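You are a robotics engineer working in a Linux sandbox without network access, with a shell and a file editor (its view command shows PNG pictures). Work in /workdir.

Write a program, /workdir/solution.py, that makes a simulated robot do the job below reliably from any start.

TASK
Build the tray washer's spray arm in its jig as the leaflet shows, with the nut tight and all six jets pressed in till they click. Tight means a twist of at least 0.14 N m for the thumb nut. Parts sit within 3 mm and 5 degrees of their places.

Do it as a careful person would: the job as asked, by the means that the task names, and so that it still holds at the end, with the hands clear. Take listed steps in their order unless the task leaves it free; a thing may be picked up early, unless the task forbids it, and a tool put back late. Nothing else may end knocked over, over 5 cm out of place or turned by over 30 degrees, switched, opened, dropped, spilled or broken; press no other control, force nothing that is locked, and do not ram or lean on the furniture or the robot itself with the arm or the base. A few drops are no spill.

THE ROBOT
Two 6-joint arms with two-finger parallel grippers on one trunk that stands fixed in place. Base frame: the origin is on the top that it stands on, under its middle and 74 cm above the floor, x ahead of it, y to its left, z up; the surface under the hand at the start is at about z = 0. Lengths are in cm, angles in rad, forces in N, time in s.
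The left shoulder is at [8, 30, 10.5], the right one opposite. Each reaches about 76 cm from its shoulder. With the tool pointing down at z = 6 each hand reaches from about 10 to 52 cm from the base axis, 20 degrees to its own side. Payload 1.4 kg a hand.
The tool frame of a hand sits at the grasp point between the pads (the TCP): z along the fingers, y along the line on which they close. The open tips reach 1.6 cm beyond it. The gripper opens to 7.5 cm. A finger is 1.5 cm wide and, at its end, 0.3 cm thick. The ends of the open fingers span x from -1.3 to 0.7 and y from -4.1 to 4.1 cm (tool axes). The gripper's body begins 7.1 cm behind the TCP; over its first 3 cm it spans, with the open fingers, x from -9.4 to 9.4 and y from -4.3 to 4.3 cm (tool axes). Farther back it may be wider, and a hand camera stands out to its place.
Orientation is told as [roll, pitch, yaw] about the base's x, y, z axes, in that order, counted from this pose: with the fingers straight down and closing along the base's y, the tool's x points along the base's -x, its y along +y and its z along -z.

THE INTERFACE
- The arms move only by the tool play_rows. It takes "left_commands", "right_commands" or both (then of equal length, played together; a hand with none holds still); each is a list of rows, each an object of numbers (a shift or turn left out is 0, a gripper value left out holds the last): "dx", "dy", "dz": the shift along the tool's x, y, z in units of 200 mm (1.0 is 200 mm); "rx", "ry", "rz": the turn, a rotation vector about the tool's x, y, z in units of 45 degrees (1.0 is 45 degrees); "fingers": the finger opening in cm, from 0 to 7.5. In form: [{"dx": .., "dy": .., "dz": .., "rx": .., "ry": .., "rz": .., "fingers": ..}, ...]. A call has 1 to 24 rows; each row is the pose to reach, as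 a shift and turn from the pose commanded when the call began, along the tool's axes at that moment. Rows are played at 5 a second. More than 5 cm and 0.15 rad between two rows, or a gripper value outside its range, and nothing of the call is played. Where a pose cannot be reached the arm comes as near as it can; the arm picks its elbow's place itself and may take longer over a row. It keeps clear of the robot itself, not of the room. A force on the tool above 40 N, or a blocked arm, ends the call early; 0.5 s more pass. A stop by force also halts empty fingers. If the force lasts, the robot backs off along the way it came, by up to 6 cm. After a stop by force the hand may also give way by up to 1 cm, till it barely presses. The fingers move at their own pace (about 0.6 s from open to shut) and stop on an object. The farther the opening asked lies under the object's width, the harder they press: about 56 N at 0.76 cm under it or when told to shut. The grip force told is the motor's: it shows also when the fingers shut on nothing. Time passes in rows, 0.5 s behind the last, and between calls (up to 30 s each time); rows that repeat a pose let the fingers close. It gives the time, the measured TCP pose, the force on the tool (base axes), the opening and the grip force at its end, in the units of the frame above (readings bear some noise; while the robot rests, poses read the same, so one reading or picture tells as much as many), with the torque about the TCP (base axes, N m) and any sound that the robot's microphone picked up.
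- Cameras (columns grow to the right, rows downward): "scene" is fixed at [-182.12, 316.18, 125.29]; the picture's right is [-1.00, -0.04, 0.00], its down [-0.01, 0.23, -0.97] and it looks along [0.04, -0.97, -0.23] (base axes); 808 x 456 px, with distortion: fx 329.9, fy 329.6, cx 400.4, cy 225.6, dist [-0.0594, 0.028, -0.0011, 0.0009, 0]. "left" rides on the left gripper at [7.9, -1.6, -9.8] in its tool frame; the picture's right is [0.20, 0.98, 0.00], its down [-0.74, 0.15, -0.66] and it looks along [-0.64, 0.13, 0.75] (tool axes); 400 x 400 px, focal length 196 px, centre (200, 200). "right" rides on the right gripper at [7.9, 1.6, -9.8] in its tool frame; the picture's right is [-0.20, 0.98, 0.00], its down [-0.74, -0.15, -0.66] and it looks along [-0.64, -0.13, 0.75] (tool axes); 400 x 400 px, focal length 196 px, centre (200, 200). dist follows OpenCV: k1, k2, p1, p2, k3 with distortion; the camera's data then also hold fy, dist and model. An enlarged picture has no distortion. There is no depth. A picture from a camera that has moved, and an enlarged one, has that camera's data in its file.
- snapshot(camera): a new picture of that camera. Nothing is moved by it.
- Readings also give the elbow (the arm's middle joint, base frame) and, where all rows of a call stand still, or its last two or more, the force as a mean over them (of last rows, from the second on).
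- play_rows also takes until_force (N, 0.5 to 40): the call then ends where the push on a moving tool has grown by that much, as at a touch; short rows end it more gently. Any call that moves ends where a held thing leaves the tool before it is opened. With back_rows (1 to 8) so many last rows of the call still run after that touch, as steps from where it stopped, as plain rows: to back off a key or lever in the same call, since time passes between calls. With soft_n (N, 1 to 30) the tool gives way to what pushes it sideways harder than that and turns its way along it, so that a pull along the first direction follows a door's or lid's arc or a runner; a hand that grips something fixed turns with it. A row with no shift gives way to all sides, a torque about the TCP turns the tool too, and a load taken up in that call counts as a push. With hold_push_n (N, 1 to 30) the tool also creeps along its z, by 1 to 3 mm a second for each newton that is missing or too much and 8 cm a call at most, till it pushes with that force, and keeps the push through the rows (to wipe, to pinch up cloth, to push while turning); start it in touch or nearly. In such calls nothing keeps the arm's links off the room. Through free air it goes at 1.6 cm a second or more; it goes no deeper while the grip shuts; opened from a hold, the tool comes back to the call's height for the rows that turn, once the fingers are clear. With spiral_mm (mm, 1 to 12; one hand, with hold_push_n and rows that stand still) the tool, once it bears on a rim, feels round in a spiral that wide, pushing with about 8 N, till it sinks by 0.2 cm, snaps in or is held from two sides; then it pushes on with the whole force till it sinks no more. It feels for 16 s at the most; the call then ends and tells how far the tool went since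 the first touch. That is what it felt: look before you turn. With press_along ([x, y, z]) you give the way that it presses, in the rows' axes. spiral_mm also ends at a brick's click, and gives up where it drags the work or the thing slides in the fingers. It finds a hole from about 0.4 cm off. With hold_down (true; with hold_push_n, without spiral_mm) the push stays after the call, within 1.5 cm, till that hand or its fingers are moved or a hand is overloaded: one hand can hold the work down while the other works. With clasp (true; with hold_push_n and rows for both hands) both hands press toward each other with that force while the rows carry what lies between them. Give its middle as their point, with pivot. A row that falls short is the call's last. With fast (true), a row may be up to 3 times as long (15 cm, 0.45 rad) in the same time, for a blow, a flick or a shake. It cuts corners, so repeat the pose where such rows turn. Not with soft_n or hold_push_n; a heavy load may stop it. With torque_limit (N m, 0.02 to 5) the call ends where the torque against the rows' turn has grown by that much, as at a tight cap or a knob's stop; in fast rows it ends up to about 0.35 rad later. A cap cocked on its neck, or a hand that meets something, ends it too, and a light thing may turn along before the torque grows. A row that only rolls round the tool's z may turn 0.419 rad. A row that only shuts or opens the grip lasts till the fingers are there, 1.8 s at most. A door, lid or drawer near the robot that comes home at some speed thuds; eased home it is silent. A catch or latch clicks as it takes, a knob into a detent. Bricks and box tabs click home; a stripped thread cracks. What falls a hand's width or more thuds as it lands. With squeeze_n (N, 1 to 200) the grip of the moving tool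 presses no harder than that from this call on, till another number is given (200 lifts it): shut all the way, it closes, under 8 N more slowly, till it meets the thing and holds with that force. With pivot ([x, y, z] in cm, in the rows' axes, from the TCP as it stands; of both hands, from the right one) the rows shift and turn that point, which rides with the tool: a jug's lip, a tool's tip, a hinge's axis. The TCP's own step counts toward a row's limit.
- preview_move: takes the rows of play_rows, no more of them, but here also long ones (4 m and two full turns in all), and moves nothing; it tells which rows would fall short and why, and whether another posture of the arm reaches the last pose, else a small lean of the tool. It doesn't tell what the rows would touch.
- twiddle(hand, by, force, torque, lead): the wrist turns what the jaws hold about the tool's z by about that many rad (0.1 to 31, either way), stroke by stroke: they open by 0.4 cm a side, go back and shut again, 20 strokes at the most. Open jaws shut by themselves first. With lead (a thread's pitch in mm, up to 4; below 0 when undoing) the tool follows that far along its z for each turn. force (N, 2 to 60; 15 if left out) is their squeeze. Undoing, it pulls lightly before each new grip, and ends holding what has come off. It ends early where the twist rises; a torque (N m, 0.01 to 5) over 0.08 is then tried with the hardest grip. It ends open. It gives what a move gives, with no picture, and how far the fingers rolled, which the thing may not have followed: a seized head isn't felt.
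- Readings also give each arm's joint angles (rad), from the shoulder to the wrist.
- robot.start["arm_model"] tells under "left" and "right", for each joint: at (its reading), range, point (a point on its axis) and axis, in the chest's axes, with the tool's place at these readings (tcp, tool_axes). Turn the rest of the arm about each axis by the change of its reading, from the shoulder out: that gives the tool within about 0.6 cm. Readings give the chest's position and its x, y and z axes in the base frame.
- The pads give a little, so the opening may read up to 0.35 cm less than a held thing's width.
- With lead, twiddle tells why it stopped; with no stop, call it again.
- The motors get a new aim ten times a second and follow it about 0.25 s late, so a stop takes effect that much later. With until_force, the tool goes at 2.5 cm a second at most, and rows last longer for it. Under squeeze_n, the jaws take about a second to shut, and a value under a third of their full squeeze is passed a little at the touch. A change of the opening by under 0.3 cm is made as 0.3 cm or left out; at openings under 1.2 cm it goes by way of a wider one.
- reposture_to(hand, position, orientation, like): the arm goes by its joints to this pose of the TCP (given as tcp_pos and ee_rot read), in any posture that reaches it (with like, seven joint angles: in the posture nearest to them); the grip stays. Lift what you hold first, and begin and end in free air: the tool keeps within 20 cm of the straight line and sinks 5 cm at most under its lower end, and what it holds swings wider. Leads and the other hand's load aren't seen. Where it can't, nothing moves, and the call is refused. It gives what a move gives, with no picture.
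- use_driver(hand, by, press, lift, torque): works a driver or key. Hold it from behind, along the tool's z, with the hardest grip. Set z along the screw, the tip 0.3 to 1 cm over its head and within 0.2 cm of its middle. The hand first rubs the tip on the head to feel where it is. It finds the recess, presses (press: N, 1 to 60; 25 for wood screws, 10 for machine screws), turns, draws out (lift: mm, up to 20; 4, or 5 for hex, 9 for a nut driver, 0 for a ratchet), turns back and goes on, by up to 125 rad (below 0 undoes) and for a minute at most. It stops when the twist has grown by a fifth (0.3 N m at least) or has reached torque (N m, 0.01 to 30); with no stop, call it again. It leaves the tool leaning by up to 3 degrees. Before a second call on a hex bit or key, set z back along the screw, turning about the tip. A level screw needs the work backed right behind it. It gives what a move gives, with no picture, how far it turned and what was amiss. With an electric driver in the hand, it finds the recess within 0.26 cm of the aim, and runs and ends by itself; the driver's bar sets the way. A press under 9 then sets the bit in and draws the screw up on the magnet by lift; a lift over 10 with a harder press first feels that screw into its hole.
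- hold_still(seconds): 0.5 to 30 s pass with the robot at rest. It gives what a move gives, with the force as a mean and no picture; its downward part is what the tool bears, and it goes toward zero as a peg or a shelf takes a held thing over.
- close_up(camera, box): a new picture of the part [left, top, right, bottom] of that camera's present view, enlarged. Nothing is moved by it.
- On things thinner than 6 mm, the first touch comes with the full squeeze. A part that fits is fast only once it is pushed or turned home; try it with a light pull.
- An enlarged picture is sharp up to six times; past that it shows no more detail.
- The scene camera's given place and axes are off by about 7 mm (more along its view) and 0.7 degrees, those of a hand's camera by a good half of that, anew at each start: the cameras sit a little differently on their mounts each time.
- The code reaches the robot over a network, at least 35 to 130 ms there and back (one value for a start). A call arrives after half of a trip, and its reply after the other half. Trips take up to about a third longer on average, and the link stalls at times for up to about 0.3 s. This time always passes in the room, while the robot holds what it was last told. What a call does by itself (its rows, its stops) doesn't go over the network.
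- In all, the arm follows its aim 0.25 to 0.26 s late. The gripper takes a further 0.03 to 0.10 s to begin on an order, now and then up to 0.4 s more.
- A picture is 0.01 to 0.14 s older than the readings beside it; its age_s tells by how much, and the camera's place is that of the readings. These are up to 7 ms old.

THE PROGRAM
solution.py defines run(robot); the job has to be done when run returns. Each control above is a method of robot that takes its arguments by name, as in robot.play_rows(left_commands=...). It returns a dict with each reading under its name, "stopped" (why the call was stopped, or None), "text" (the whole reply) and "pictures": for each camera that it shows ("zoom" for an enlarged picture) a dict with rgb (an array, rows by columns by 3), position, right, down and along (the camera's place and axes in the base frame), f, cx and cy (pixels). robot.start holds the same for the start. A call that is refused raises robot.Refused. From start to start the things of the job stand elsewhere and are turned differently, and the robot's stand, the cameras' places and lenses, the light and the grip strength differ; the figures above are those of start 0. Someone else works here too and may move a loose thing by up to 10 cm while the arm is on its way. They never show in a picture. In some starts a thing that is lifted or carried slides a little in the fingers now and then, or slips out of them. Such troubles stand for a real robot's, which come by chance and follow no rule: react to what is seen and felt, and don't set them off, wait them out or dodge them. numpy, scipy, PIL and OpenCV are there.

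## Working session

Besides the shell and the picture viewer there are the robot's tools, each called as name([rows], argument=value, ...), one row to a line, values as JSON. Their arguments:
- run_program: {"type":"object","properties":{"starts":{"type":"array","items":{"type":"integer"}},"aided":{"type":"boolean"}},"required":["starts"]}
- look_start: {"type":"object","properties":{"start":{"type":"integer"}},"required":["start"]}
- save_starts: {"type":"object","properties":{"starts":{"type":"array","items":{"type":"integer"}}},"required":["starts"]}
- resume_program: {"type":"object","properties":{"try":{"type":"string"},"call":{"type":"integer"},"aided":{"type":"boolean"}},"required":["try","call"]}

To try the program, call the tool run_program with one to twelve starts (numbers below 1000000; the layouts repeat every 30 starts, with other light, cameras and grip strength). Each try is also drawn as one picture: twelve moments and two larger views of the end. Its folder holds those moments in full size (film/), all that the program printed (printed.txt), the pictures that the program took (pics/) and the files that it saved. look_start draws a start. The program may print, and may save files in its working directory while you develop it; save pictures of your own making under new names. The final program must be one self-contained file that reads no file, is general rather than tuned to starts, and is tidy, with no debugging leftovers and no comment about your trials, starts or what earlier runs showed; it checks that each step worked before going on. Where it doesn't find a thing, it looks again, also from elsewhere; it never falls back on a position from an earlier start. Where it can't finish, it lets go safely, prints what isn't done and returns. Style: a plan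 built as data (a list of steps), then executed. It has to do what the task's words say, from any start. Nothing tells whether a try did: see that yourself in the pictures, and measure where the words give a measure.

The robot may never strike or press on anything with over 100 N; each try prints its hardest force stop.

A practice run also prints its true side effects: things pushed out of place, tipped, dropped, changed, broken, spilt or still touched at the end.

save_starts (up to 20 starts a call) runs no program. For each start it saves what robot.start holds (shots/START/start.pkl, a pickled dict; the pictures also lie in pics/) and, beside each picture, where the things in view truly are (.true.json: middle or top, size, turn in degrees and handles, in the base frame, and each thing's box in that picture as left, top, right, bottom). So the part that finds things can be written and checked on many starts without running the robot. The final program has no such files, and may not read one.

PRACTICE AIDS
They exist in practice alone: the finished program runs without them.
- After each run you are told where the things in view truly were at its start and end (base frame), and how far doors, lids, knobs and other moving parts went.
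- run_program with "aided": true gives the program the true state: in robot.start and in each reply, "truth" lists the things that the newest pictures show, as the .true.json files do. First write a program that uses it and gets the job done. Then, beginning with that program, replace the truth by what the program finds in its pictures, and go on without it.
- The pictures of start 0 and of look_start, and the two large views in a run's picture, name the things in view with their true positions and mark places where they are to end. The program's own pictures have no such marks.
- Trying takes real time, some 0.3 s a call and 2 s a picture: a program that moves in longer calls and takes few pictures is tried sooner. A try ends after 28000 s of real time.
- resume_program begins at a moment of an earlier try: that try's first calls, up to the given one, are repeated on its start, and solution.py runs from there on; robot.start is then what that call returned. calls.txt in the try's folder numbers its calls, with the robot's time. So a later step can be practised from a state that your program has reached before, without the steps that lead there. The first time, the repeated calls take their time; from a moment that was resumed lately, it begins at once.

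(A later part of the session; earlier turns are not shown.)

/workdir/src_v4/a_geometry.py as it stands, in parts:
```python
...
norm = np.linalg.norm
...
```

```bash
cd /workdir && cat src/c_estimation.py; cat dev/hooks.py dev/tr.sh dev/hops.sh; cat /tmp/b3.py
```

```text
# ------------------------------------------------------------------------------------------------
# Kinematics and estimation
# ------------------------------------------------------------------------------------------------

def rotations(axis, angles):
    K = np.cross(np.eye(3), axis)
    angles = np.asarray(angles)[..., None, None]
    return np.eye(3) + np.sin(angles) * K + (1 - np.cos(angles)) * (K @ K)


def angle_about(axis, a, b):
    """The turn about an axis that takes a toward b."""
    return np.arctan2(np.cross(a, b) @ axis, np.sum(a * b, -1) - (a @ axis) * (b @ axis))


class Chain:
    """The kinematics of an arm, for one posture or many at once."""

    USED = [0, 1, 3, 4, 5, 6]
    STIFFNESS = np.array([8000, 8000, 8000, 1000, 1000, 1000])      # of the motors, in N cm / rad

    def __init__(self, model, chest):
        self.at, self.range, point, axis = (np.array(model[key], float)[self.USED]
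                                            for key in ("at", "range", "point", "axis"))
        self.point, self.axis = carry(chest, point), unit(axis) @ chest[:3, :3].T
        self.tool = chest @ pose(model["tcp"], squared(np.array(model["tool_axes"]).T))
        self.wrist = self.point[5] + self.axis[5] * (self.axis[5] @ (self.point[4] - self.point[5]))
        self.wrist_in_tool = inv(self.tool) @ np.r_[self.wrist, 1]

    def hinge(self, joint, angles):
        T = np.zeros(np.shape(angles) + (4, 4))
        T[..., :3, :3] = rotations(self.axis[joint], angles)
        T[..., :3, 3] = self.point[joint] - T[..., :3, :3] @ self.point[joint]
        T[..., 3, 3] = 1
        return T

    def links(self, q):
        hinges = [self.hinge(j, q[..., j] - self.at[j]) for j in range(6)]
        return list(itertools.accumulate(hinges, np.matmul))

    def forward(self, q):
        return self.links(q)[-1] @ self.tool

    def inverse(self, T):
        """The joint angles with the elbow up; nan where the arm is too short."""
        point, axis, across = self.point, self.axis, self.axis[1]
        x0, z0 = self.tool[:3, 0], self.tool[:3, 2]
        wrist = (T @ self.wrist_in_tool)[..., :3]
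        base = angle_about(axis[0], self.wrist - point[0], wrist - point[0])
        T = self.hinge(0, -base) @ T
        x, z, wrist = T[..., :3, 0], T[..., :3, 2], (T @ self.wrist_in_tool)[..., :3]
        sign = np.sign(across @ np.cross(axis[4], z0))
        side = np.arcsin(np.clip(sign * z @ across, -1, 1)) - np.arcsin(sign * z0 @ across)
        pitch = angle_about(across, rotations(axis[4], side) @ z0, z)
        reach = wrist + rotations(across, pitch) @ (point[3] - self.wrist) - point[1]
        upper, lower = point[2] - point[1], point[3] - point[2]
        cosine = (np.sum(reach ** 2, -1) - upper @ upper - lower @ lower) / (
            2 * norm(upper) * norm(lower))
        elbow = np.arccos(np.where(abs(cosine) < 1, cosine, np.nan))
        elbow = elbow - angle_about(across, upper, lower)
        shoulder = angle_about(across, upper + rotations(across, elbow) @ lower, reach)
        back = rotations(axis[4], -side) @ rotations(across, -pitch)
        roll = angle_about(axis[5], x0, (back @ x[..., None])[..., 0])
        return self.at + np.stack([base, shoulder, elbow, pitch - shoulder - elbow, side, roll], -1)

    def lead(self, q, force):
        """How far the motors' aims must lead the joints for the pads to push with a force."""
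        tools = self.forward(q[..., None, :] + 1e-4 * np.eye(7, 6, -1))
        work = (tools @ np.r_[PAD, 1])[..., :3] @ force
        return (work[..., 1:] - work[..., :1]) / 1e-4 / self.STIFFNESS

    def room(self, q):
        """How far the joints are from their nearest limit."""
        room = np.minimum(q - self.range[:, 0], self.range[:, 1] - q)
        room[..., 2] -= 0.35
        return np.nan_to_num(room.min(-1), nan=-1.0)


class Estimate:
    """A pose, or six joint errors, with a block in the belief's covariance."""

    def __init__(self, belief, value, spread):
        self.belief, self.value = belief, value
        self.index = len(belief.covariance) + np.arange(6)
        belief.covariance = np.pad(belief.covariance, (0, 6))
        belief.estimates.append(self)
        self.loosen(spread)

    def correct(self, step):
        self.value = self.value + step if self.value.ndim == 1 else self.value @ nudge(step)

    def loosen(self, spread, axes=np.eye(3)):
        """Adds doubt: standard deviations along and about these axes."""
        root = np.kron(np.eye(2), axes) * spread
        self.belief.covariance[np.ix_(self.index, self.index)] += root @ root.T

    def fade(self, kept):
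        """Keeps only a part of each error."""
        self.belief.covariance[self.index] *= np.reshape(kept, (-1, 1))
        self.belief.covariance[:, self.index] *= kept


class Belief:
    """An iterated Kalman filter over all estimates."""

    def __init__(self):
        self.estimates, self.covariance = [], np.zeros((0, 0))

    @staticmethod
    def slopes(function, estimates):
        value, columns = function(), []
        for estimate in estimates:
            kept = estimate.value
            for step in 1e-4 * np.eye(6):
                estimate.correct(step)
                columns.append((function() - value) / 1e-4)
                estimate.value = kept
        return value, np.array(columns).T, np.concatenate([e.index for e in estimates])

    def doubt(self, relation, estimates):
        """The covariance of a pose that depends on some estimates."""
        back = inv(relation())
        _, J, index = self.slopes(lambda: six(back @ relation()), estimates)
        return J @ self.covariance[np.ix_(index, index)] @ J.T

    def recast(self, estimate, relation, estimates):
        """Makes an estimate the pose that depends on some estimates, with their errors."""
        value = relation()
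        _, J, index = self.slopes(lambda: six(inv(value) @ relation()), estimates)
        rows = J @ self.covariance[index]
        rows[:, estimate.index] = rows[:, index] @ J.T
        self.covariance[estimate.index], self.covariance[:, estimate.index] = rows, rows.T
        estimate.value = value

    def absorb(self, residuals, estimates, widths=(np.inf, np.inf)):
        """Takes in residuals that should be 0 with variance 1; one round for each outlier width."""
        P, total = self.covariance, np.zeros(len(self.covariance))
        for width in widths:
            r, J, index = self.slopes(residuals, estimates)
            weighed = J.T / (1 + (r / width) ** 2) ** 2
            information = weighed @ J
            gain = P[:, index] @ inv(np.eye(len(index)) + information @ P[np.ix_(index, index)])
            step = gain @ weighed @ (J @ total[index] - r) - total
            total += step
            for estimate in self.estimates:
                estimate.correct(step[estimate.index])
        P = P - gain @ information @ P[index]
        self.covariance = (P + P.T) / 2


class Thing(Estimate):
    """A thing in the room; its estimate is in the base frame, or in that of the holding hand."""

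    def __init__(self, belief, kind, place, spread):
        super().__init__(belief, place, np.zeros(6))
        self.kind, self.shape = kind, SHAPES[kind]
        self.hand, self.grasp, self.seat, self.angle = None, None, None, 0.0
        self.inspected, self.in_the_way, self.setbacks, self.tried = False, False, 0, []
        self.put(place, spread)

    def put(self, place, spread):
        """Starts the estimate anew."""
        self.value = place
        self.fade(np.zeros(6))
        self.stir(spread)

    def stir(self, spread):
        """Adds doubt along and about the axes of the frame that the estimate is in."""
        self.loosen(spread, self.value[:3, :3].T)

    def pass_to(self, hand):
        """Takes the estimate into the frame of a hand, or with None back to the base frame."""
        self.belief.recast(self, lambda: inv(hand.pose) @ self.pose if hand else self.pose,
                           (hand or self.hand).estimates + [self])
        self.hand = hand

    @property
    def pose(self):
        return self.hand.pose @ self.value if self.hand else self.value

    @property
    def middle(self):
        return carry(self.pose, self.shape.middle)

    @property
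    def rest(self):
        """The number of the way in which it lies."""
        return int(np.argmax([rest[2, :3] @ self.pose[2, :3] for rest in RESTS[self.kind]]))

    @property
    def corners(self):
        return carry(self.pose, self.shape.corners)


def camera_pose(data):
    return pose(data["position"], squared(np.array([data[k] for k in ("right", "down", "along")]).T))


class Arm:
    """The readings of one arm, and the estimates of their errors."""

    PLAY = 0.0023                   # how far the base joint may trail its motor
    DRIFT = np.array([0.002, 0.003, 0.003, 0.003, 0.003, 0.003])    # errors that vary with posture

    def __init__(self, belief, start, name):
        self.name, self.side, self.play = name, 1 if name == "left" else -1, 0.0
        chest = pose(start["chest position"], np.array(start["chest axes"]).T)
        self.chain = Chain(start["arm_model"][name], chest)
        self.joints = self.aim = self.drift_joints = self.chain.at
        self.way_out = None         # a free posture to go back to while the hand is close to things
        self.note(start)
        self.told_mount = inv(self.read) @ camera_pose(start["pictures"][name])
        self.mount = Estimate(belief, self.told_mount, (0.3, 0.3, 0.7, 0.006, 0.006, 0.006))
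        self.offset = Estimate(belief, np.zeros(6), (0.012, 0.018, 0.018, 0.055, 0.055, 0.055))
        self.foot = pose(self.chain.point[0])
        self.stand = Estimate(belief, self.foot, (3, 3, 1.5, 0.01, 0.02, 1e-4))
        self.drift = Estimate(belief, np.zeros(6), self.DRIFT)
        self.estimates = [self.stand, self.offset, self.drift, self.mount]
        self.body = gripper_points(self.told_mount)
        self.cast = np.zeros(3, np.float32)
        self.anchor(belief)

    def anchor(self, belief):
        """Uses that the fingertips lie within some millimetres of where they are read."""
        belief.absorb(lambda: (self.pose - self.read)[:3, 3] / 0.5, self.estimates)

    def note(self, reply):
        """Takes over the readings of a reply."""
        roll, pitch, yaw = reply[self.name + "_ee_rot"]
        self.read = (pose(reply[self.name + "_tcp_pos"]) @ turn(Z * yaw) @ turn(Y * pitch)
                     @ turn(X * roll) @ turn(Y * PI))
        coarse = np.array(reply[self.name + "_joint angles"])[Chain.USED]
        fine = self.chain.inverse(self.read)
        joints = fine if abs(fine - coarse).max() < 0.03 else coarse
        self.play = np.clip(self.play - joints[0] + self.joints[0], -self.PLAY, self.PLAY)
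        self.joints = joints
        self.gap, self.grip = reply[self.name + "_finger_gap"], reply[self.name + "_finger_force"]
        self.force, self.torque = (np.array(reply[self.name + key]) for key in ("_force", "_ft_torque"))

    def wander(self, joints):
        """Forgets of the drift as much as the way to this posture calls for."""
        way = abs(joints - self.drift_joints)
        kept = np.exp(-way / 0.15 - way.max() / 0.6)
        self.drift.value, self.drift_joints = self.drift.value * kept, joints
        self.drift.fade(kept)
        self.drift.loosen(self.DRIFT * np.sqrt(1 - kept ** 2))

    def pose_at(self, joints, play=0.0):
        """Where the tool truly is at these joint readings."""
        joints = joints + self.offset.value + self.drift.value + play * np.eye(6)[0]
        return self.stand.value @ inv(self.foot) @ self.chain.forward(joints)

    def joints_for(self, poses):
        """The joint readings at which the tool truly has these poses."""
        joints = self.chain.inverse(self.foot @ inv(self.stand.value) @ poses)
        return joints - self.offset.value - self.drift.value

    @property
    def pose(self):
        return self.pose_at(self.joints, self.play)
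import os,pickle,time,sys,traceback
np.set_printoptions(precision=2,suppress=True,linewidth=220)
_D=dict(calls=0,clock=0.0,fits=0,t0=time.time())
def say(*a):
    with open('log.txt','a') as f: print('%d'%_D['calls'],*[('%.2f'%x if isinstance(x,float) else x) for x in a],file=f)
_call=Body.call
def _logged(self,control,**kw):
    _D['calls']+=1
    r=_call(self,control,**kw); _D['clock']=r.get('clock',_D['clock'])
    if r.get('stopped') or 'heard' in r['text']: say('REPLY',r.get('stopped'),[l for l in r['text'].split('\n') if l.startswith('heard')])
    if r.get('truth'):
        _D['truth']=r['truth']
        with open('truth.txt','a') as f: print(_D['calls'],[[v for k,v in t.items() if k!='size'] for t in r['truth']],file=f)
    for h in ('left','right'):
        if h+'_commands' in kw:
            with open('moves.pkl','ab') as f: pickle.dump((_D['calls'],h,kw[h+'_commands'][-1],{k:r.get(k) for k in [h+'_'+x for x in ('tcp_pos','ee_rot','force','ft_torque','joint angles')]+['stopped']},len(kw)),f)
    with open('replies.txt','a') as f: print(_D['calls'],control,{k:(len(v) if 'commands' in k else v) for k,v in kw.items()},r['text'].replace('\n',' | '),file=f)
    return r
Body.call=_logged
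def _draw(p,items):
    im=(255*(p.rgb/255.)**.75).astype(np.uint8)
    for S,T,bl,col in items:
        for u in Edges(p,S,None,T,bl).pixels: cv2.circle(im,tuple(np.round(u).astype(int)),1 if p.f>300 else 0,col,-1)
    return im
_fit=Scene.fit
def _shown(self,picture,thing):
    f=_fit(self,picture,thing)
    if _D.get('live') and f.expected>=30:
        T=self.relation(picture,thing)[0](); d=six(inv(T)@f.pose)
        say('   fit',thing.kind,'q %.2f ev %.0f/%.0f strain %.1f'%(f.quality,f.evidence,f.expected,getattr(f,'strain',-1)),np.r_[thing.pose[:3,:3]@d[:3],np.degrees(thing.pose[:3,:3]@d[3:])])
        os.makedirs('fits',exist_ok=True)
        if not hasattr(picture,'items'): picture.items=[]; picture.no=_D['calls']
        picture.items.append((thing.shape,f.pose,self.blockers(picture,thing.shape,T,[thing]),(0,255,0) if f.quality>.5 else (255,0,255)))
        cv2.imwrite('fits/%04d.jpg'%picture.no,_draw(picture,picture.items)[:,:,::-1])
    return f
Scene.fit=_shown
class _P(pickle.Pickler):
    def persistent_id(s,o):
        if isinstance(o,Shape): return next((k for k in SHAPES if SHAPES[k] is o),None)
        if o is _D['robot']: return 'robot'
        if isinstance(o,type) and o.__name__ in globals() and globals()[o.__name__] is o and o.__module__.startswith('<'): return 'class:'+o.__name__
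class _U(pickle.Unpickler):
    def persistent_load(s,k): return _D.get('robot') if k=='robot' else globals()[k[6:]] if k.startswith('class:') else SHAPES[k]
def mark(name,step=None):
    if step: name='STEP %d %s'%(len(PLAN)-_D.get('plan',len(PLAN))+name,step.words)
    say('MARK',name,'clock %.0f real %.0f'%(_D['clock'],time.time()-_D['t0']),'cpu %.0f'%time.process_time())
    os.makedirs('state',exist_ok=True); B=_D['body']
    for a in B.arms: a.view.levels={}; a.view.__dict__.pop('items',None)
    with open('state/%d.pkl'%_D['calls'],'wb') as f: _P(f).dump(B)
def restore(robot,run,call):
    _D.update(robot=robot,calls=call,live=True)
    B=_D['body']=_U(open('/workdir/runs/%s/state/%d.pkl'%(run,call),'rb')).load(); return B
_init=Body.__init__
def _keep(self,robot):
    _D.update(robot=robot,body=self); _init(self,robot)
Body.__init__=_keep
_survey=Body.first_survey
def _survey2(self):
    _D['live']=False; _survey(self); _D['live']=True
Body.first_survey=_survey2
def resume(robot,run,call,step):
    B=restore(robot,run,call); _D['plan']=len(PLAN)-step; execute(B,PLAN[step:])
#!/bin/bash
# tr.sh RUNPREFIX : troubles of all runs
for d in $(ls -d /workdir/runs/$1_start* | sort -t t -k3 -n); do echo "== $(basename $d) hops $(grep -c '# hop' $d/log.txt) picks $(grep -c '# grip' $d/log.txt)"; grep -E "TROUBLE|REPLY [^N]|thud" $d/log.txt | sed -E "s/ # TROUBLE//; s/Trouble\(//; s/\)$//" | awk '{n=$1; $1=""; if($0==p){c++}else{if(p!="")print f p (c>1?" x"c:""); p=$0; f=n; c=1}} END{if(p!="")print f p (c>1?" x"c:"")}' | grep -v -i "torque" | cut -c1-130 | head -${2:-12}; done
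#!/bin/bash
for d in /workdir/runs/$1_start*; do awk -v r=$(basename $d) '/MARK STEP/{s=$5" "$6" "$7" "$8} /MARK aimed/{if(h)printf "%s %d %s: %d; ",r,n,ps,h; h=0;n=$1;ps=s} /# hop/{h++} END{if(h)printf "%s %d %s: %d; ",r,n,ps,h}' $d/log.txt; done; echo
import pickle,numpy as np
from scipy.optimize import minimize
np.set_printoptions(precision=2,suppress=True,linewidth=200)
P,y,rows,(p,o,s)=pickle.load(open('/tmp/P.pkl','rb')); n=len(p)
grp=np.r_[np.where(abs(o[:,1])>0,0,1),2,2,2]; grp[n-18:n]=3; grp[n-30:n-18]=4
back=np.r_[1.35-p[:,2],0,0,0]
Q=np.concatenate([P[...,:2]-[6,30],P[...,2:]],-1); Q2=np.concatenate([(P[...,:2]-[6,-30])*[1,-1],P[...,2:]],-1)
Q=np.where((np.linalg.norm(Q.mean(1),axis=1)<np.linalg.norm(Q2.mean(1),axis=1))[:,None,None],Q,Q2).astype(np.float32)
near=np.linalg.norm(P[...,:2],axis=-1).min(1)>8.5; Q,y=Q[near],y[near]; print(len(y),y.sum())
def dist(v,soft=False):
    hx,hy,h,R,H,cx,sf,sb,sp,sw,sl,sr=v
    box=np.linalg.norm(np.maximum(np.stack([abs(Q[...,0])-hx,abs(Q[...,1])-hy,Q[...,2]-h],-1),0),axis=-1)+np.minimum(np.maximum(np.maximum(abs(Q[...,0])-hx,abs(Q[...,1])-hy),Q[...,2]-h),0)
    r=np.hypot(Q[...,0]-cx,Q[...,1])-R; z=Q[...,2]-H
    cyl=np.hypot(np.maximum(r,0),np.maximum(z,0))+np.minimum(np.maximum(r,z),0)
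    sp_=np.choose(grp,[sf+sb*back,sp+0*back,sw+0*back,sl+0*back,sr+0*back])
    d=np.minimum(box,cyl)-sp_
    return (d,box<cyl) if soft else d.min(1)
v0=np.array([3.8,10.2,2.1,4.6,15,0,1,.03,1.3,5,1.3,1.3])
def loss(v):
    d=dist(v); z=np.where(y==1,d,-d)/0.3
    return np.sum(np.log1p(np.logaddexp(0,z)))+0.05*np.sum(((v-v0)/[1,1,1,1,3,1,1,.1,1,1,1,1])**2)
r=minimize(loss,v0,method='Powell',options=dict(maxfev=1500)); v=r.x; d=dist(v); print('hx,hy,h,R,H,cx,sf,sb,sp,sw,sl,sr',v,r.fun)
print([(lo,int(y[(d>=lo)&(d<lo+.5)].sum()),int(((d>=lo)&(d<lo+.5)).sum())) for lo in np.arange(-2,3,.5)])
dd,isbox=dist(v,True); k=dd.argmin(1); i=np.arange(len(k)); sel=(y==1)&(d<0)
import collections; print(collections.Counter(zip(grp[k][sel].tolist(),isbox[i,k][sel].tolist())))
```

```bash
cd /workdir && grep -v "fit " runs/035_start3/log.txt | head -90 | cut -c1-200; grep -E "meet|blocked" runs/035_start3/replies.txt | cut -c1-420 | head -8
```

```text
0 MARK STEP 0 find the jig and the parts clock 0 real 0 cpu 0
56 # jig [0.64 0.63 0.58]
56 #   [1 1 1 1 1 1 1 1 1 1 1 1]
56 # tube [0.79 0.6  0.54]
56 #   [1 1 1 1 1 1]
56 # holder [0.79 0.63 0.6 ]
56 #   [1 1 1 1 1 1 1 1 1]
56 # leaflet [0.99 0.93 0.69]
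56 #   [1 1 1 1 1]
56 #    ['axle0 0.60 29', 'stopper0 0.41 270', 'stopper1 0.38 90', 'stopper4 0.37 119']
56 # yellow [ 11.2 -19.2   1. ] 1.0 axle 0.60
56 #    ['stopper0 0.81 239', 'stopper3 0.54 239', 'stopper0 0.44 195', 'stopper1 0.40 59']
56 # yellow [ 0. 14.  1.] 1.0 stopper 0.81
56 #    ['stopper0 0.54 75', 'stopper0 0.52 270', 'stopper0 0.50 29', 'stopper3 0.43 255']
56 # yellow [70.  26.4  1. ] 0.96 stopper 0.54
56 #    ['ring0 0.91 0', 'ring1 0.44 285', 'ring1 0.41 105', 'ring1 0.28 59']
56 # white [13.2  3.6  1. ] 0.5 ring 0.91
56 #    ['nut0 0.71 0', 'nut1 0.52 119', 'nut1 0.50 344', 'nut1 0.49 300']
56 # black [24.8 10.8  1. ] 0.73 nut 0.71
56 #    ['blue jet0 0.89 29', 'blue jet0 0.63 210', 'blue jet0 0.44 255', 'blue jet1 0.39 0']
56 # blue [40.8 42.8  1. ] 0.99 blue jet 0.89
56 #    ['blue jet0 0.81 180', 'blue jet0 0.74 0', 'blue jet0 0.42 135', 'blue jet1 0.37 0']
56 # blue [66.  23.2  1. ] 0.97 blue jet 0.81
56 #    ['blue jet0 0.54 150', 'blue jet0 0.52 195', 'blue jet0 0.43 0', 'blue jet1 0.23 0']
56 # blue [61.6 32.8  1. ] 0.96 blue jet 0.54
56 #    ['blue jet0 0.91 255', 'blue jet0 0.51 90', 'blue jet0 0.42 45', 'blue jet1 0.22 0']
56 # blue [44.  20.4  1. ] 0.96 blue jet 0.91
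56 #    ['red jet0 0.86 239', 'red jet0 0.34 195', 'red jet0 0.32 59', 'red jet1 0.29 0']
56 # red [42.4 36.   1. ] 0.99 red jet 0.86
56 #    ['red jet0 0.79 29', 'red jet0 0.46 195', 'red jet0 0.32 150']
56 # red [44.8  7.2  1. ] 0.99 red jet 0.79
56 MARK STEP 1 clear the jig clock 53 real 102 cpu 13
56 # route 1.80 0 2 [5.   2.49]
59 #    ['blue jet0 0.89 255', 'blue jet0 0.32 75', 'blue jet0 0.23 119', 'blue jet1 0.20 0']
59 # plan blue jet 0 [43.43 20.41  2.16] home 0.08 direct inf
59 # detour 3.59 ('left', array([30. , 20.8]), np.float64(0.6583000000000001), np.float64(1.91))
59 # route 2.60 0 2 [2.21 0.13]
71 # at grasp [-0.03 -0.05  0.01  0.01 -0.   -0.  ]
72 # grip blue jet 1.78 1.91 [ 0.04  0.03 -0.   -0.01  0.    0.  ]
73 # route 3.00 0 2 [0.06 3.37]
77 #  touch left 3.22 lag 0.00 [-0.03  0.1   0.   -0.01  0.   -0.01] [-1.   0.1 -0.9]
78 #  touch left 3.10 lag 0.17 [ 0.04 -0.27  0.    0.01 -0.   -0.  ] [ 0.2  0.6 -1.4]
79 #  touch left 2.60 lag 0.00 [0.03 0.   0.   0.   0.   0.  ] [0.6 0.  0.4]
80 #  touch left 2.30 lag 0.00 [ 0.03  0.01  0.   -0.    0.    0.  ] [-0.4  0.1  0.3]
81 #  touch left 2.07 lag 0.07 [ 0.02  0.02  0.   -0.    0.    0.  ] [0.8 0.6 0.3]
82 #  touch left 1.69 lag 0.00 [-0.01  0.01  0.    0.   -0.   -0.  ] [-1.8  0.7 -0.9]
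83 #  touch left 1.52 lag 0.13 [-0.01 -0.04  0.    0.01 -0.   -0.  ] [ 1.3 -0.1  0.4]
84 #  touch left 1.20 lag 0.11 [ 0.03  0.05  0.   -0.   -0.    0.  ] [-0.2 -0.4  1. ]
85 #  touch left 0.89 lag 0.10 [ 0.02  0.02  0.   -0.   -0.    0.  ] [-0.1  0.7  0.8]
86 #  touch left 0.58 lag 0.10 [ 0.03 -0.04  0.    0.    0.   -0.  ] [ 0.5 -0.2  1.2]
87 #  touch left 0.22 lag 0.04 [ 0.01 -0.04  0.    0.    0.   -0.  ] [ 0.5 -0.5  0.9]
88 #  touch left 0.08 lag 0.19 [ 0.   -0.06  0.   -0.    0.    0.  ] [-1.5  0.   1.5]
89 #  touch left 0.06 lag 0.47 [-0.   -0.05  0.   -0.   -0.    0.  ] [-1.   0.4  4.7]
90 #  touch left 0.03 lag 0.74 [ 0.03 -0.04  0.   -0.    0.    0.  ] [-1.1  0.3  7. ]
95 MARK STEP 2 set the axle into the jig's pocket clock 120 real 161 cpu 18
95 # seats [0.] [0]
95 # route 1.20 0 2 [1.46 5.  ]
96 # route 1.10 0 2 [5.   2.45]
99 #    ['axle0 0.75 29', 'axle0 0.43 75', 'stopper4 0.26 0', 'axle1 0.24 180']
99 # plan axle 0 [ 11.31 -19.77   3.4 ] home 0.00 direct 0.26
99 # route 1.10 0 2 [2.74 5.  ]
100 # route 4.30 0 2 [5.   1.04]
117 # at grasp [ 0.8  -0.03 -1.78  0.    0.02  0.  ]
118 # grip axle 1.49 1.60 [-0.8   0.04  1.7   0.   -0.02  0.  ]
120 REPLY stopped in row 2 (left hand): the held thing left the tool; the commanded pose is now the measured one []
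120 # TROUBLE set the axle into the jig's pocket Trouble('the axle has slipped out of the fingers')
120 # route 0.50 0 2 [3.54 5.  ]
123 #    ['axle0 0.73 29', 'axle0 0.54 75', 'stopper0 0.35 180', 'stopper4 0.34 14']
123 # yellow [ 12.  -18.4   1. ] 0.99 axle 0.73
123 # seats [0.] [0]
123 # route 0.50 0 2 [5.   2.66]
127 #    ['axle1 0.90 195', 'axle0 0.78 29', 'axle0 0.37 75', 'stopper0 0.32 224']
127 # plan axle 1 [  8.68 -20.87   1.19] home 0.00 direct inf
127 # detour 9.95 ('right', array([ 13.2, -10. ]), np.float64(7.4672), np.float64(3.539999999999999))
127 # route 3.80 0 2 [3.93 5.  ]
129 # route 2.60 0 2 [5.   1.18]
148 # at grasp [ 0.79 -0.78 -3.47 -0.02 -0.01  0.04]
149 # grip axle 1.54 3.54 [-0.75  0.68  3.49  0.02  0.01 -0.04]
150 REPLY stopped in row 1 (right hand): the arm was blocked (arm near the robot's body); the commanded pose is now the measured one []
150 # route 103.50 149 4 [-1.04  0.01]
150 # TROUBLE set the axle into the jig's pocket Trouble('there is no free way for the arm')
150 # detour 2.12 ('right', array([ 13.2, -10. ]), np.float64(7.4672), 1.6600000000000001)
150 # route 103.50 149 4 [-1.04  0.01]
150 # TROUBLE set the axle into the jig's pocket Trouble('there is no free way for the arm')
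150 # detour 2.12 ('right', array([ 13.2, -10. ]), np.float64(7.4672), 1.6600000000000001)
150 # route 103.50 149 4 [-1.04  0.01]
150 # TROUBLE set the axle into the jig's pocket Trouble('there is no free way for the arm')
150 # detour 2.12 ('right', array([ 13.2, -10. ]), np.float64(7.4672), 1.6600000000000001)
150 # route 103.50 149 4 [-1.04  0.01]
150 # TROUBLE set the axle into the jig's pocket Trouble('there is no free way for the arm')
107 play_rows {'left_commands': 2, 'until_force': 20} clock: 143.4 | left_tcp_pos: [10.89, -21.38, 7.68] | left_ee_rot: [-0.078, 0.448, 0.473] | left_force: [0.1, 0.1, 0.8] | left_ft_torque: [0.02, 0.01, -0.03] | left_finger_gap: 3.58 | left_finger_force: 0.1 | left_joint angles: [1.265, 0.798, 0.0, 1.049, 1.129, 1.145, 1.792] | left_elbow: [12.3, 10.1, 28.89] | left hand out of reach, approached as far as the arm ca
108 play_rows {'left_commands': 2, 'until_force': 20} clock: 144.2 | left_tcp_pos: [10.89, -21.37, 7.67] | left_ee_rot: [-0.078, 0.448, 0.473] | left_force: [-0.4, -0.9, 0.8] | left_ft_torque: [0.03, 0.03, -0.02] | left_finger_gap: 3.58 | left_finger_force: 0.1 | left_joint angles: [1.265, 0.798, 0.0, 1.049, 1.129, 1.145, 1.792] | left_elbow: [12.3, 10.1, 28.89] | left hand out of reach, approached as far as the arm 
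109 play_rows {'left_commands': 2, 'until_force': 20} clock: 145.1 | left_tcp_pos: [10.89, -21.37, 7.67] | left_ee_rot: [-0.078, 0.448, 0.473] | left_force: [-0.1, -0.2, 0.9] | left_ft_torque: [0.03, 0.01, 0.03] | left_finger_gap: 3.58 | left_finger_force: 0.1 | left_joint angles: [1.265, 0.799, 0.0, 1.049, 1.129, 1.145, 1.792] | left_elbow: [12.3, 10.1, 28.89] | left hand out of reach, approached as far as the arm c
111 play_rows {'left_commands': 3, 'until_force': 20} clock: 146.5 | left_tcp_pos: [10.89, -21.37, 7.66] | left_ee_rot: [-0.078, 0.448, 0.473] | left_force: [0.2, -0.6, 1.2] | left_ft_torque: [0.06, -0.01, 0.01] | left_finger_gap: 3.58 | left_finger_force: 0.1 | left_joint angles: [1.265, 0.799, 0.0, 1.049, 1.129, 1.145, 1.792] | left_elbow: [12.3, 10.1, 28.89] | left hand out of reach, approached as far as the arm c
112 play_rows {'left_commands': 3, 'until_force': 20} clock: 147.3 | left_tcp_pos: [10.89, -21.37, 7.66] | left_ee_rot: [-0.078, 0.448, 0.473] | left_force: [-0.4, -0.3, 0.4] | left_ft_torque: [0.03, 0.01, 0.03] | left_finger_gap: 3.58 | left_finger_force: 0.0 | left_joint angles: [1.265, 0.799, 0.0, 1.049, 1.129, 1.145, 1.792] | left_elbow: [12.3, 10.1, 28.89] | left hand out of reach, approached as far as the arm c
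113 play_rows {'left_commands': 3, 'until_force': 20} clock: 148.2 | left_tcp_pos: [10.9, -21.37, 7.66] | left_ee_rot: [-0.078, 0.448, 0.473] | left_force: [0.0, -0.8, -0.1] | left_ft_torque: [0.02, 0.0, 0.0] | left_finger_gap: 3.58 | left_finger_force: 0.0 | left_joint angles: [1.265, 0.799, 0.0, 1.049, 1.129, 1.145, 1.792] | left_elbow: [12.3, 10.1, 28.89] | left hand out of reach, approached as far as the arm can:
114 play_rows {'left_commands': 3, 'until_force': 20} clock: 149.0 | left_tcp_pos: [10.9, -21.37, 7.65] | left_ee_rot: [-0.078, 0.448, 0.473] | left_force: [0.0, 0.0, 0.9] | left_ft_torque: [0.02, 0.01, -0.03] | left_finger_gap: 3.58 | left_finger_force: 0.0 | left_joint angles: [1.265, 0.799, 0.0, 1.049, 1.129, 1.145, 1.792] | left_elbow: [12.3, 10.1, 28.89] | left hand out of reach, approached as far as the arm can
116 play_rows {'left_commands': 3} clock: 150.4 | left_tcp_pos: [10.9, -21.36, 7.65] | left_ee_rot: [-0.078, 0.448, 0.473] | left_force: [-0.1, 0.0, 0.0] | left_ft_torque: [-0.03, 0.01, 0.02] | left_finger_gap: 3.58 | left_finger_force: 0.0 | left_joint angles: [1.265, 0.799, 0.0, 1.049, 1.129, 1.145, 1.792] | left_elbow: [12.3, 10.1, 28.89] | left hand out of reach, approached as far as the arm can: row 1 (row 1: th
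```

```bash
cd /workdir && ls runs/035_start3/pics | head -40 | tr '\n' ' '; cat dev/lib2.py; cat dev/lib.py | head -60
```

```text
000_left.json 000_left.png 000_right.json 000_right.png 000_scene.json 000_scene.png 004_zoom.json 004_zoom.png 008_zoom.json 008_zoom.png 009_left.json 009_left.png 011_left.json 011_left.png 014_left.json 014_left.png 016_left.json 016_left.png 018_left.json 018_left.png 021_left.json 021_left.png 023_left.json 023_left.png 025_left.json 025_left.png 028_left.json 028_left.png 030_left.json 030_left.png 032_left.json 032_left.png 037_zoom.json 037_zoom.png 041_zoom.json 041_zoom.png 042_right.json 042_right.png 044_right.json 044_right.png exec(open('/workdir/dev/lib.py').read())
_s=say
exec(compile(open('/workdir/dev/hooks.py').read(),'hooks','exec'))
say=_s; Scene.fit=_fit; _D['robot']=None
_U.find_class=lambda s,m,n: globals()[n] if m.startswith('<') or m=='__main__' else pickle.Unpickler.find_class(s,m,n)
def state(run,call): return _U(open('/workdir/runs/%s/state/%d.pkl'%(run,call),'rb')).load()
import re
def pictures(run,B,first=1):
    """call number -> Picture, rebuilt from replies.txt and pics/ (play state is tracked by fresh readings)"""
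    d='/workdir/runs/%s/'%run; A={a.name:a for a in B.arms}; out={}
    files=sorted((f for f in glob.glob(d+'pics/*.png') if not os.path.basename(f).startswith('000')),key=lambda f:int(os.path.basename(f).split('_')[0]))
    play={h:0. for h in A}; j0={}; gap={}; jt={}
    for l in open(d+'replies.txt'):
        n,c=l.split()[:2]
        if 'left_tcp_pos' in l:
            for h in A:
                q=eval(re.search(h+r'_joint angles: (\[.*?\])',l).group(1))[0]; play[h]=np.clip(play[h]-q+j0.get(h,q),-Arm.PLAY,Arm.PLAY); j0[h]=q
                g=lambda k: eval(re.search(h+'_'+k+r': (\[.*?\])',l).group(1)); r,p_,y=g('ee_rot'); jt[h]=A[h].chain.inverse(pose(g('tcp_pos'))@turn(Z*y)@turn(Y*p_)@turn(X*r)@turn(Y*PI)); co=np.array(g('joint angles'))[Chain.USED]
                if not abs(jt[h]-co).max()<.03: jt[h]=co
                gap[h]=float(re.search(h+r'_finger_gap: (\S+)',l).group(1))
        if c in('snapshot','close_up'):
            h=re.search(r"'camera': '(\w+)'",l).group(1); f=files.pop(0); J=json.load(open(f[:-3]+'json'))
            J['rgb']=cv2.imread(f)[:,:,::-1]; p=Picture(A[h],J); p.play=play[h]; p.gap=gap[h]; p.joints=jt[h]; p.told=camera_pose(J); out[int(n)]=p
    return out
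def old(run,call):
    B=state(run,call); B.scene.__dict__.setdefault('fallen',set())
    for t in B.scene.things: t.__dict__.setdefault('in_the_way',False)
    return B
def last_state(run,upto=99999): return max(n for n in (int(os.path.basename(f)[:-4]) for f in glob.glob('/workdir/runs/%s/state/*.pkl'%run)) if n<=upto)
import pickle,time,glob,sys,os,json
for f in sorted(glob.glob('/workdir/'+os.environ.get('SRC','src')+'/[a-y]_*.py')): exec(compile(open(f).read(),f,'exec'))
say=print if os.environ.get("V") else lambda *a:0
np.set_printoptions(precision=2,suppress=True,linewidth=200)
def draw(p,items,sc=1,gamma=.75):
    im=cv2.resize((255*(p.rgb/255.)**gamma).astype(np.uint8),None,fx=sc,fy=sc,interpolation=cv2.INTER_CUBIC)
    for S,T,bl in items:
        e=Edges(p,S,None,T,bl)
        for u in e.pixels: cv2.circle(im,tuple(np.round((u+0.5)*sc-0.5).astype(int)),0 if sc==1 else 1,(0,255,0),-1)
    return im
def save(ims,cols=1,f='/tmp/m.png',size=None):
    ims=[cv2.resize(i,(size,size*i.shape[0]//i.shape[1]),interpolation=cv2.INTER_AREA) if size else i for i in ims]
    while len(ims)%cols: ims.append(0*ims[0])
    cv2.imwrite(f,np.vstack([np.hstack(ims[i:i+cols]) for i in range(0,len(ims),cols)])[:,:,::-1])
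def load(run):
    log=pickle.load(open(run+'/log.pkl','rb')); st=log[0][2]; B=Scene(st); A={a.name:a for a in B.arms}
    P=[Picture(A[h],st['pictures'][h]) for h in A]; Zs=[]; truth={}
    for n,kw,r in log:
        if 'left_tcp_pos' in r:
            for a in A.values(): a.note(r)
        for t in r.get('truth',[]): truth[(t['name'],tuple(t['centre']))]=t
        if n in('snapshot','close_up'): (P if n=='snapshot' else Zs).append(Picture(A[kw['camera']],list(r['pictures'].values())[0]))
    return B,A,P,Zs,list(truth.values())

NAMES={'spray tube':'tube','end stopper':'stopper','thumb nut':'nut','jet holder':'holder','bearing ring':'ring'}
def compare(S,truth):
    out=[]; used=set()
    for t in truth:
        k=NAMES.get(t['name'],t['name']); k='axle' if 'axle' in k else k; c=S.every(k)
        if not c: out.append('MISSING %s %s'%(k,t['centre'])); continue
        b=min(c,key=lambda x:norm(x.middle-t['centre'])); d=b.middle-t['centre']
        if norm(d)>4: out.append('MISSING %s %s'%(k,t['centre'])); continue
        used.add(b); ax=b.pose[:3,2] if 'jet' in k else -b.pose[:3,0] if k=='stopper' else b.pose[:3,1] if k=='leaflet' else b.pose[:3,0]
        per={'tube':180,'holder':180,'leaflet':180,'axle':90}.get(k,360); e=(np.degrees(np.arctan2(ax[1],ax[0]))-t['yaw']+per/2)%per-per/2
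        out.append('%s %.1f,%.1f,%.1f%s'%(k[:4],*d,'' if k in('ring','nut') else '/%.0f'%e))
    out+=['EXTRA %s %s'%(x.kind,x.middle) for x in S.things if x not in used and x.kind not in('jig','pole','foot')]
    return '; '.join(out)
```

```bash
cd /workdir && head -c 900 runs/035_start3/truth.txt; echo; python - <<'E'
import glob,ast,numpy as np
for f in sorted(glob.glob('/workdir/runs/03[1245]_start*/truth.txt')):
    first={};last={}
    for l in open(f):
        n,rest=l.split(' ',1)
        for t in ast.literal_eval(rest):
            if t[0] in('jet holder','leaflet'):
                first.setdefault(t[0],t[1]); last[t[0]]=t[1]
    d={k:round(float(np.linalg.norm(np.subtract(first[k],last[k]))),1) for k in first}
    if max(d.values(),default=0)>0.2: print(f.split('/')[-2],d)
E
cat src/d_pictures.py | sed -n 150,254p
```

```text
1 [['spray tube', [20.4, 23.7, 1.3], -149.0, 0, [0.0, 2.6]], ['end stopper', [72.1, 27.6, 1.0], 78.0, 0, [0.0, 1.9]], ['blue jet', [40.4, 42.7, 1.0], 30.0, 90, [0.0, 1.9]], ['blue jet', [61.5, 33.4, 1.0], -97.0, 90, [0.0, 1.9]], ['blue jet', [43.5, 20.6, 2.2], -99.0, 90, [1.2, 3.1]], ['blue jet', [66.7, 23.4, 1.0], -4.0, 90, [0.0, 1.9]], ['red jet', [42.9, 36.9, 1.1], 63.0, 90, [0.0, 2.2]], ['jet holder', [54.8, 37.1, 1.2], -135.0, 0, [0.0, 2.4]], ['leaflet', [60.1, -7.4, 13.3], -135.0, 0, [0.0, 26.5]]]
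2 [['spray tube', [20.4, 23.7, 1.3], -149.0, 0, [0.0, 2.6]], ['end stopper', [72.1, 27.6, 1.0], 78.0, 0, [0.0, 1.9]], ['blue jet', [40.4, 42.7, 1.0], 30.0, 90, [0.0, 1.9]], ['blue jet', [61.5, 33.4, 1.0], -97.0, 90, [0.0, 1.9]], ['blue jet', [43.5, 20.6, 2.2], -99.0, 90, [1.2, 3.1]], ['blue jet', [66.7, 23.4, 1.0], -4.0, 90, [0.0, 1.9]], ['red jet', [42.9, 36.9, 1.1], 63.0, 90, [0.0, 2.2]
034_start7 {'jet holder': 0.0, 'leaflet': 2.3}
035_start11 {'jet holder': 0.0, 'leaflet': 0.6}
035_start36 {'jet holder': 0.0, 'leaflet': 2.0}
        return np.where(self.outline[some, None], 0.15 + 0.85 * fitness, 0.7)

    def sweep(self, doubt):
        """Tries poses along the three main ways of the doubt; gives the best step, its level of
        detail, and steps along the other ways that matter."""
        root = np.linalg.cholesky(doubt + 1e-10 * np.eye(6))
        moves = self.slopes @ root
        spread, ways = np.linalg.eigh(moves.T * self.weights @ moves / self.weights.sum())
        spread, ways = np.sqrt(abs(spread[::-1])), ways[:, ::-1]
        for level in (1, 2, 4, 8):
            counts = np.round(2.5 * spread[:3] / level)
            if np.prod(2 * counts + 1) < 2500 and spread[3] < 2 * level:
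                break
        counts = np.minimum(counts, (20, 15, 3))
        grid = np.array(list(itertools.product(*[np.arange(-n, n + 1) for n in counts])))
        grid = grid * np.maximum(level / spread[:3], 2.5 / (counts + 1))
        steps = grid @ (root @ ways[:, :3]).T
        some = slice(None, None, 1 + len(self.index) // 130)
        pixels = self.pixels[some, None] + steps @ self.motion[some].transpose(0, 2, 1)
        across = 1.3 * level * self.normals[some, None]
        inner, outer = (sample(self.picture.tones(level), pixels + s * across) for s in (-1, 1))
        strength = np.tanh(norm(inner - outer, axis=-1) / 0.3)
        strength *= self.fitness(level, pixels, inner, outer, some)
        weights = self.weights[some] / self.weights[some].sum()
        scores = weights @ strength - 0.008 * np.sum(grid ** 2, axis=1)
        return steps[scores.argmax()], level, 1.6 * (root @ ways).T[2:][spread[2:] > 0.8]

    def search(self, level, reach=4):
        """For each point, the way along its normal to the likeliest edge, and a weight."""
        steps = np.arange(-reach - 2, reach + 3)
        line = self.pixels[:, None] + level * steps[:, None] * self.normals[:, None]
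        aside = 1.5 * level * self.normals[:, None, ::-1] * [-1, 1]
        tones = sum(sample(self.picture.tones(level), line + s * aside) for s in (-1, 0, 1)) / 3
        change = norm(tones[:, 2:] - tones[:, :-2], axis=-1)
        before, here, after = change[:, :-2], change[:, 1:-1], change[:, 2:]
        strength = np.tanh(here / 0.2) * (here >= before) * (here > after) * (here > 0.035)
        strength *= self.fitness(level, line[:, 2:-2], tones[:, :-4], tones[:, 4:])
        best = (strength * np.exp(-1.2 * (steps[2:-2] / reach) ** 2)).argmax(1)
        before, here, after, strength = (a[np.arange(len(best)), best]
                                         for a in (before, here, after, strength))
        between_pixels = 0.5 * (before - after) / np.minimum(before - 2 * here + after, -1e-6)
        return level * (best - reach + np.clip(between_pixels, -0.5, 0.5)), strength


class Fit:
    """A shape fitted to a picture, starting from a pose in the camera's frame and its covariance.

    quality is the share of the expected edges that was found, evidence their length in pixels."""

    def __init__(self, picture, shape, colour, prior, doubt, blockers, start=np.zeros(6)):
        self.pose, self.quality, self.evidence, self.strain = prior @ nudge(start), 0.0, 0.0, 0.0
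        edges = Edges(picture, shape, colour, self.pose, blockers)
        self.expected = edges.lengths.sum()
        if self.expected < 30:
            return
        step, first, self.untried = edges.sweep(doubt)
        self.pose = self.pose @ nudge(step)
        stiffness = inv(doubt + 1e-10 * np.eye(6))
        for level in [k for k in (8, 4, 2) if k <= max(first, 2)] + [1, 1]:
            edges = Edges(picture, shape, colour, self.pose, blockers)
            if edges.lengths.sum() < 30:
                return
            for reach in (4, 3):
                ways, strength = edges.search(level, reach)
                J, step, astray = edges.slopes, np.zeros(6), six(inv(prior) @ self.pose)
                for width in (4, 2, 1.2):
                    misses = ways - J @ step
                    weights = strength * edges.weights / (0.5 * level) ** 2
                    weights = weights / (1 + (misses / (width * level)) ** 2) ** 2
                    self.information = J.T * weights @ J
                    step = np.linalg.solve(self.information + stiffness,
                                           J.T @ (weights * ways) - stiffness @ astray)
                self.pose = self.pose @ nudge(step)
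                edges.place(shape, self.pose)
        misses = ways - J @ step
        self.pull = J.T @ (weights * misses)
        found = ramp(strength, 0.1, 0.4) / (1 + (misses / (0.8 + 0.02 * edges.scale)) ** 4)
        self.quality = found @ edges.weights / edges.weights.sum()
        self.evidence = found @ edges.lengths
        self.strain = (astray + step) @ stiffness @ (astray + step)
        self.size = norm(edges.points.std(0))
        self.sight = inv(self.pose) @ np.r_[edges.points.mean(0), 1], inv(self.pose)[:3, 3]

    @classmethod
    def best(cls, *problem):
        """The best of the fits that start from the prior and from poses round it."""
        fits = [cls(*problem)]
        if fits[0].quality:
            fits += [cls(*problem, sign * step) for step in fits[0].untried for sign in (-1, 1)]
        return max(fits, key=lambda fit: fit.quality - 0.001 * fit.strain)

    def residuals(self):
        """A function of the true pose that is zero if the fit is right, with the model's errors
        allowed for."""
        middle, eye = self.sight[0][:3], self.sight[1]
        ray = (middle - eye) * 0.02 / (1.5 + self.size)
        floor = np.diag([0.015 ** 2] * 3 + [(0.001 + 0.01 / self.size) ** 2] * 3)
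        floor[:3, :3] += np.outer(ray, ray)
        lever = np.eye(6)
        lever[:3, 3:] = np.cross(np.eye(3), middle)
        soften = inv(np.eye(6) + self.information @ lever @ floor @ lever.T)
        values, vectors = np.linalg.eigh(soften @ self.information)
        values = np.sqrt(np.maximum(values, 1e-6))
        aim, back = vectors.T @ soften @ self.pull / values, inv(self.pose)
        return lambda T: values * (vectors.T @ six(back @ T)) - aim
```

```bash
cd /workdir && python - <<'E'
import glob,ast,numpy as np
for r in ('034_start7','035_start11','035_start36'):
    p=None
    for l in open('/workdir/runs/%s/truth.txt'%r):
        n,rest=l.split(' ',1)
        for t in ast.literal_eval(rest):
            if t[0]=='leaflet' and (p is None or np.linalg.norm(np.subtract(p,t[1]))>.15): p=t[1]; print(r,n,t[1:3])
E
grep -n "MARK STEP\|TROUBLE" runs/035_start36/log.txt | cut -c1-150 | head -40
```

```text
034_start7 1 [[53.9, -8.5, 13.3], -88.0]
034_start7 905 [[55.2, -8.4, 13.3], -90.0]
034_start7 937 [[56.2, -8.8, 13.3], -90.0]
035_start11 1 [[63.9, 0.1, 13.3], -141.0]
035_start11 810 [[64.1, -0.1, 13.3], -140.0]
035_start11 811 [[64.3, -0.3, 13.3], -140.0]
035_start36 1 [[61.2, -11.2, 13.3], -86.0]
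035_start36 1615 [[63.2, -10.9, 13.3], -92.0]
1:0 MARK STEP 0 find the jig and the parts clock 0 real 0 cpu 0
32:56 MARK STEP 1 clear the jig clock 49 real 85 cpu 13
68:100 MARK STEP 2 set the axle into the jig's pocket clock 117 real 152 cpu 18
152:187 MARK STEP 3 put the bearing ring over the axle clock 220 real 244 cpu 29
220:240 MARK STEP 4 lay the spray tube over the axle clock 278 real 305 cpu 37
275:299 MARK STEP 5 put the thumb nut on clock 333 real 354 cpu 39
331:342 MARK STEP 6 tighten the thumb nut clock 375 real 388 cpu 43
380:454 MARK STEP 7 push an end stopper in clock 620 real 584 cpu 45
454:513 MARK STEP 8 push an end stopper in clock 679 real 649 cpu 49
570:612 MARK STEP 9 press a blue jet in clock 789 real 749 cpu 57
625:660 MARK STEP 10 press a blue jet in clock 844 real 801 cpu 60
687:713 MARK STEP 11 press a blue jet in clock 909 real 859 cpu 63
788:810 MARK STEP 12 press a blue jet in clock 1016 real 963 cpu 70
882:894 MARK STEP 13 press a red jet in clock 1114 real 1058 cpu 75
994:1007 # TROUBLE press a red jet in Trouble('the red jet does not sit as it should')
1218:1252 # TROUBLE press a red jet in Trouble('the red jet does not go in')
1490:1536 # TROUBLE press a red jet in Trouble('the red jet does not sit as it should')
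1496:1540 # TROUBLE press a red jet in Trouble('the red jet is not where it seemed to be')
1503:1544 # TROUBLE press a red jet in Trouble('the red jet is not where it seemed to be')
1585:1624 # TROUBLE press a red jet in Trouble('the red jet does not sit as it should')
1593:1628 # TROUBLE press a red jet in Trouble('the red jet is not where it seemed to be')
1693:1722 # TROUBLE press a red jet in Trouble('the red jet does not sit as it should')
1701:1726 # TROUBLE press a red jet in Trouble('the red jet is not where it seemed to be')
1720:1742 # TROUBLE press a red jet in Trouble('the fingers have met something')
1731:1749 # TROUBLE press a red jet in Trouble('no hand can take the red jet')
```

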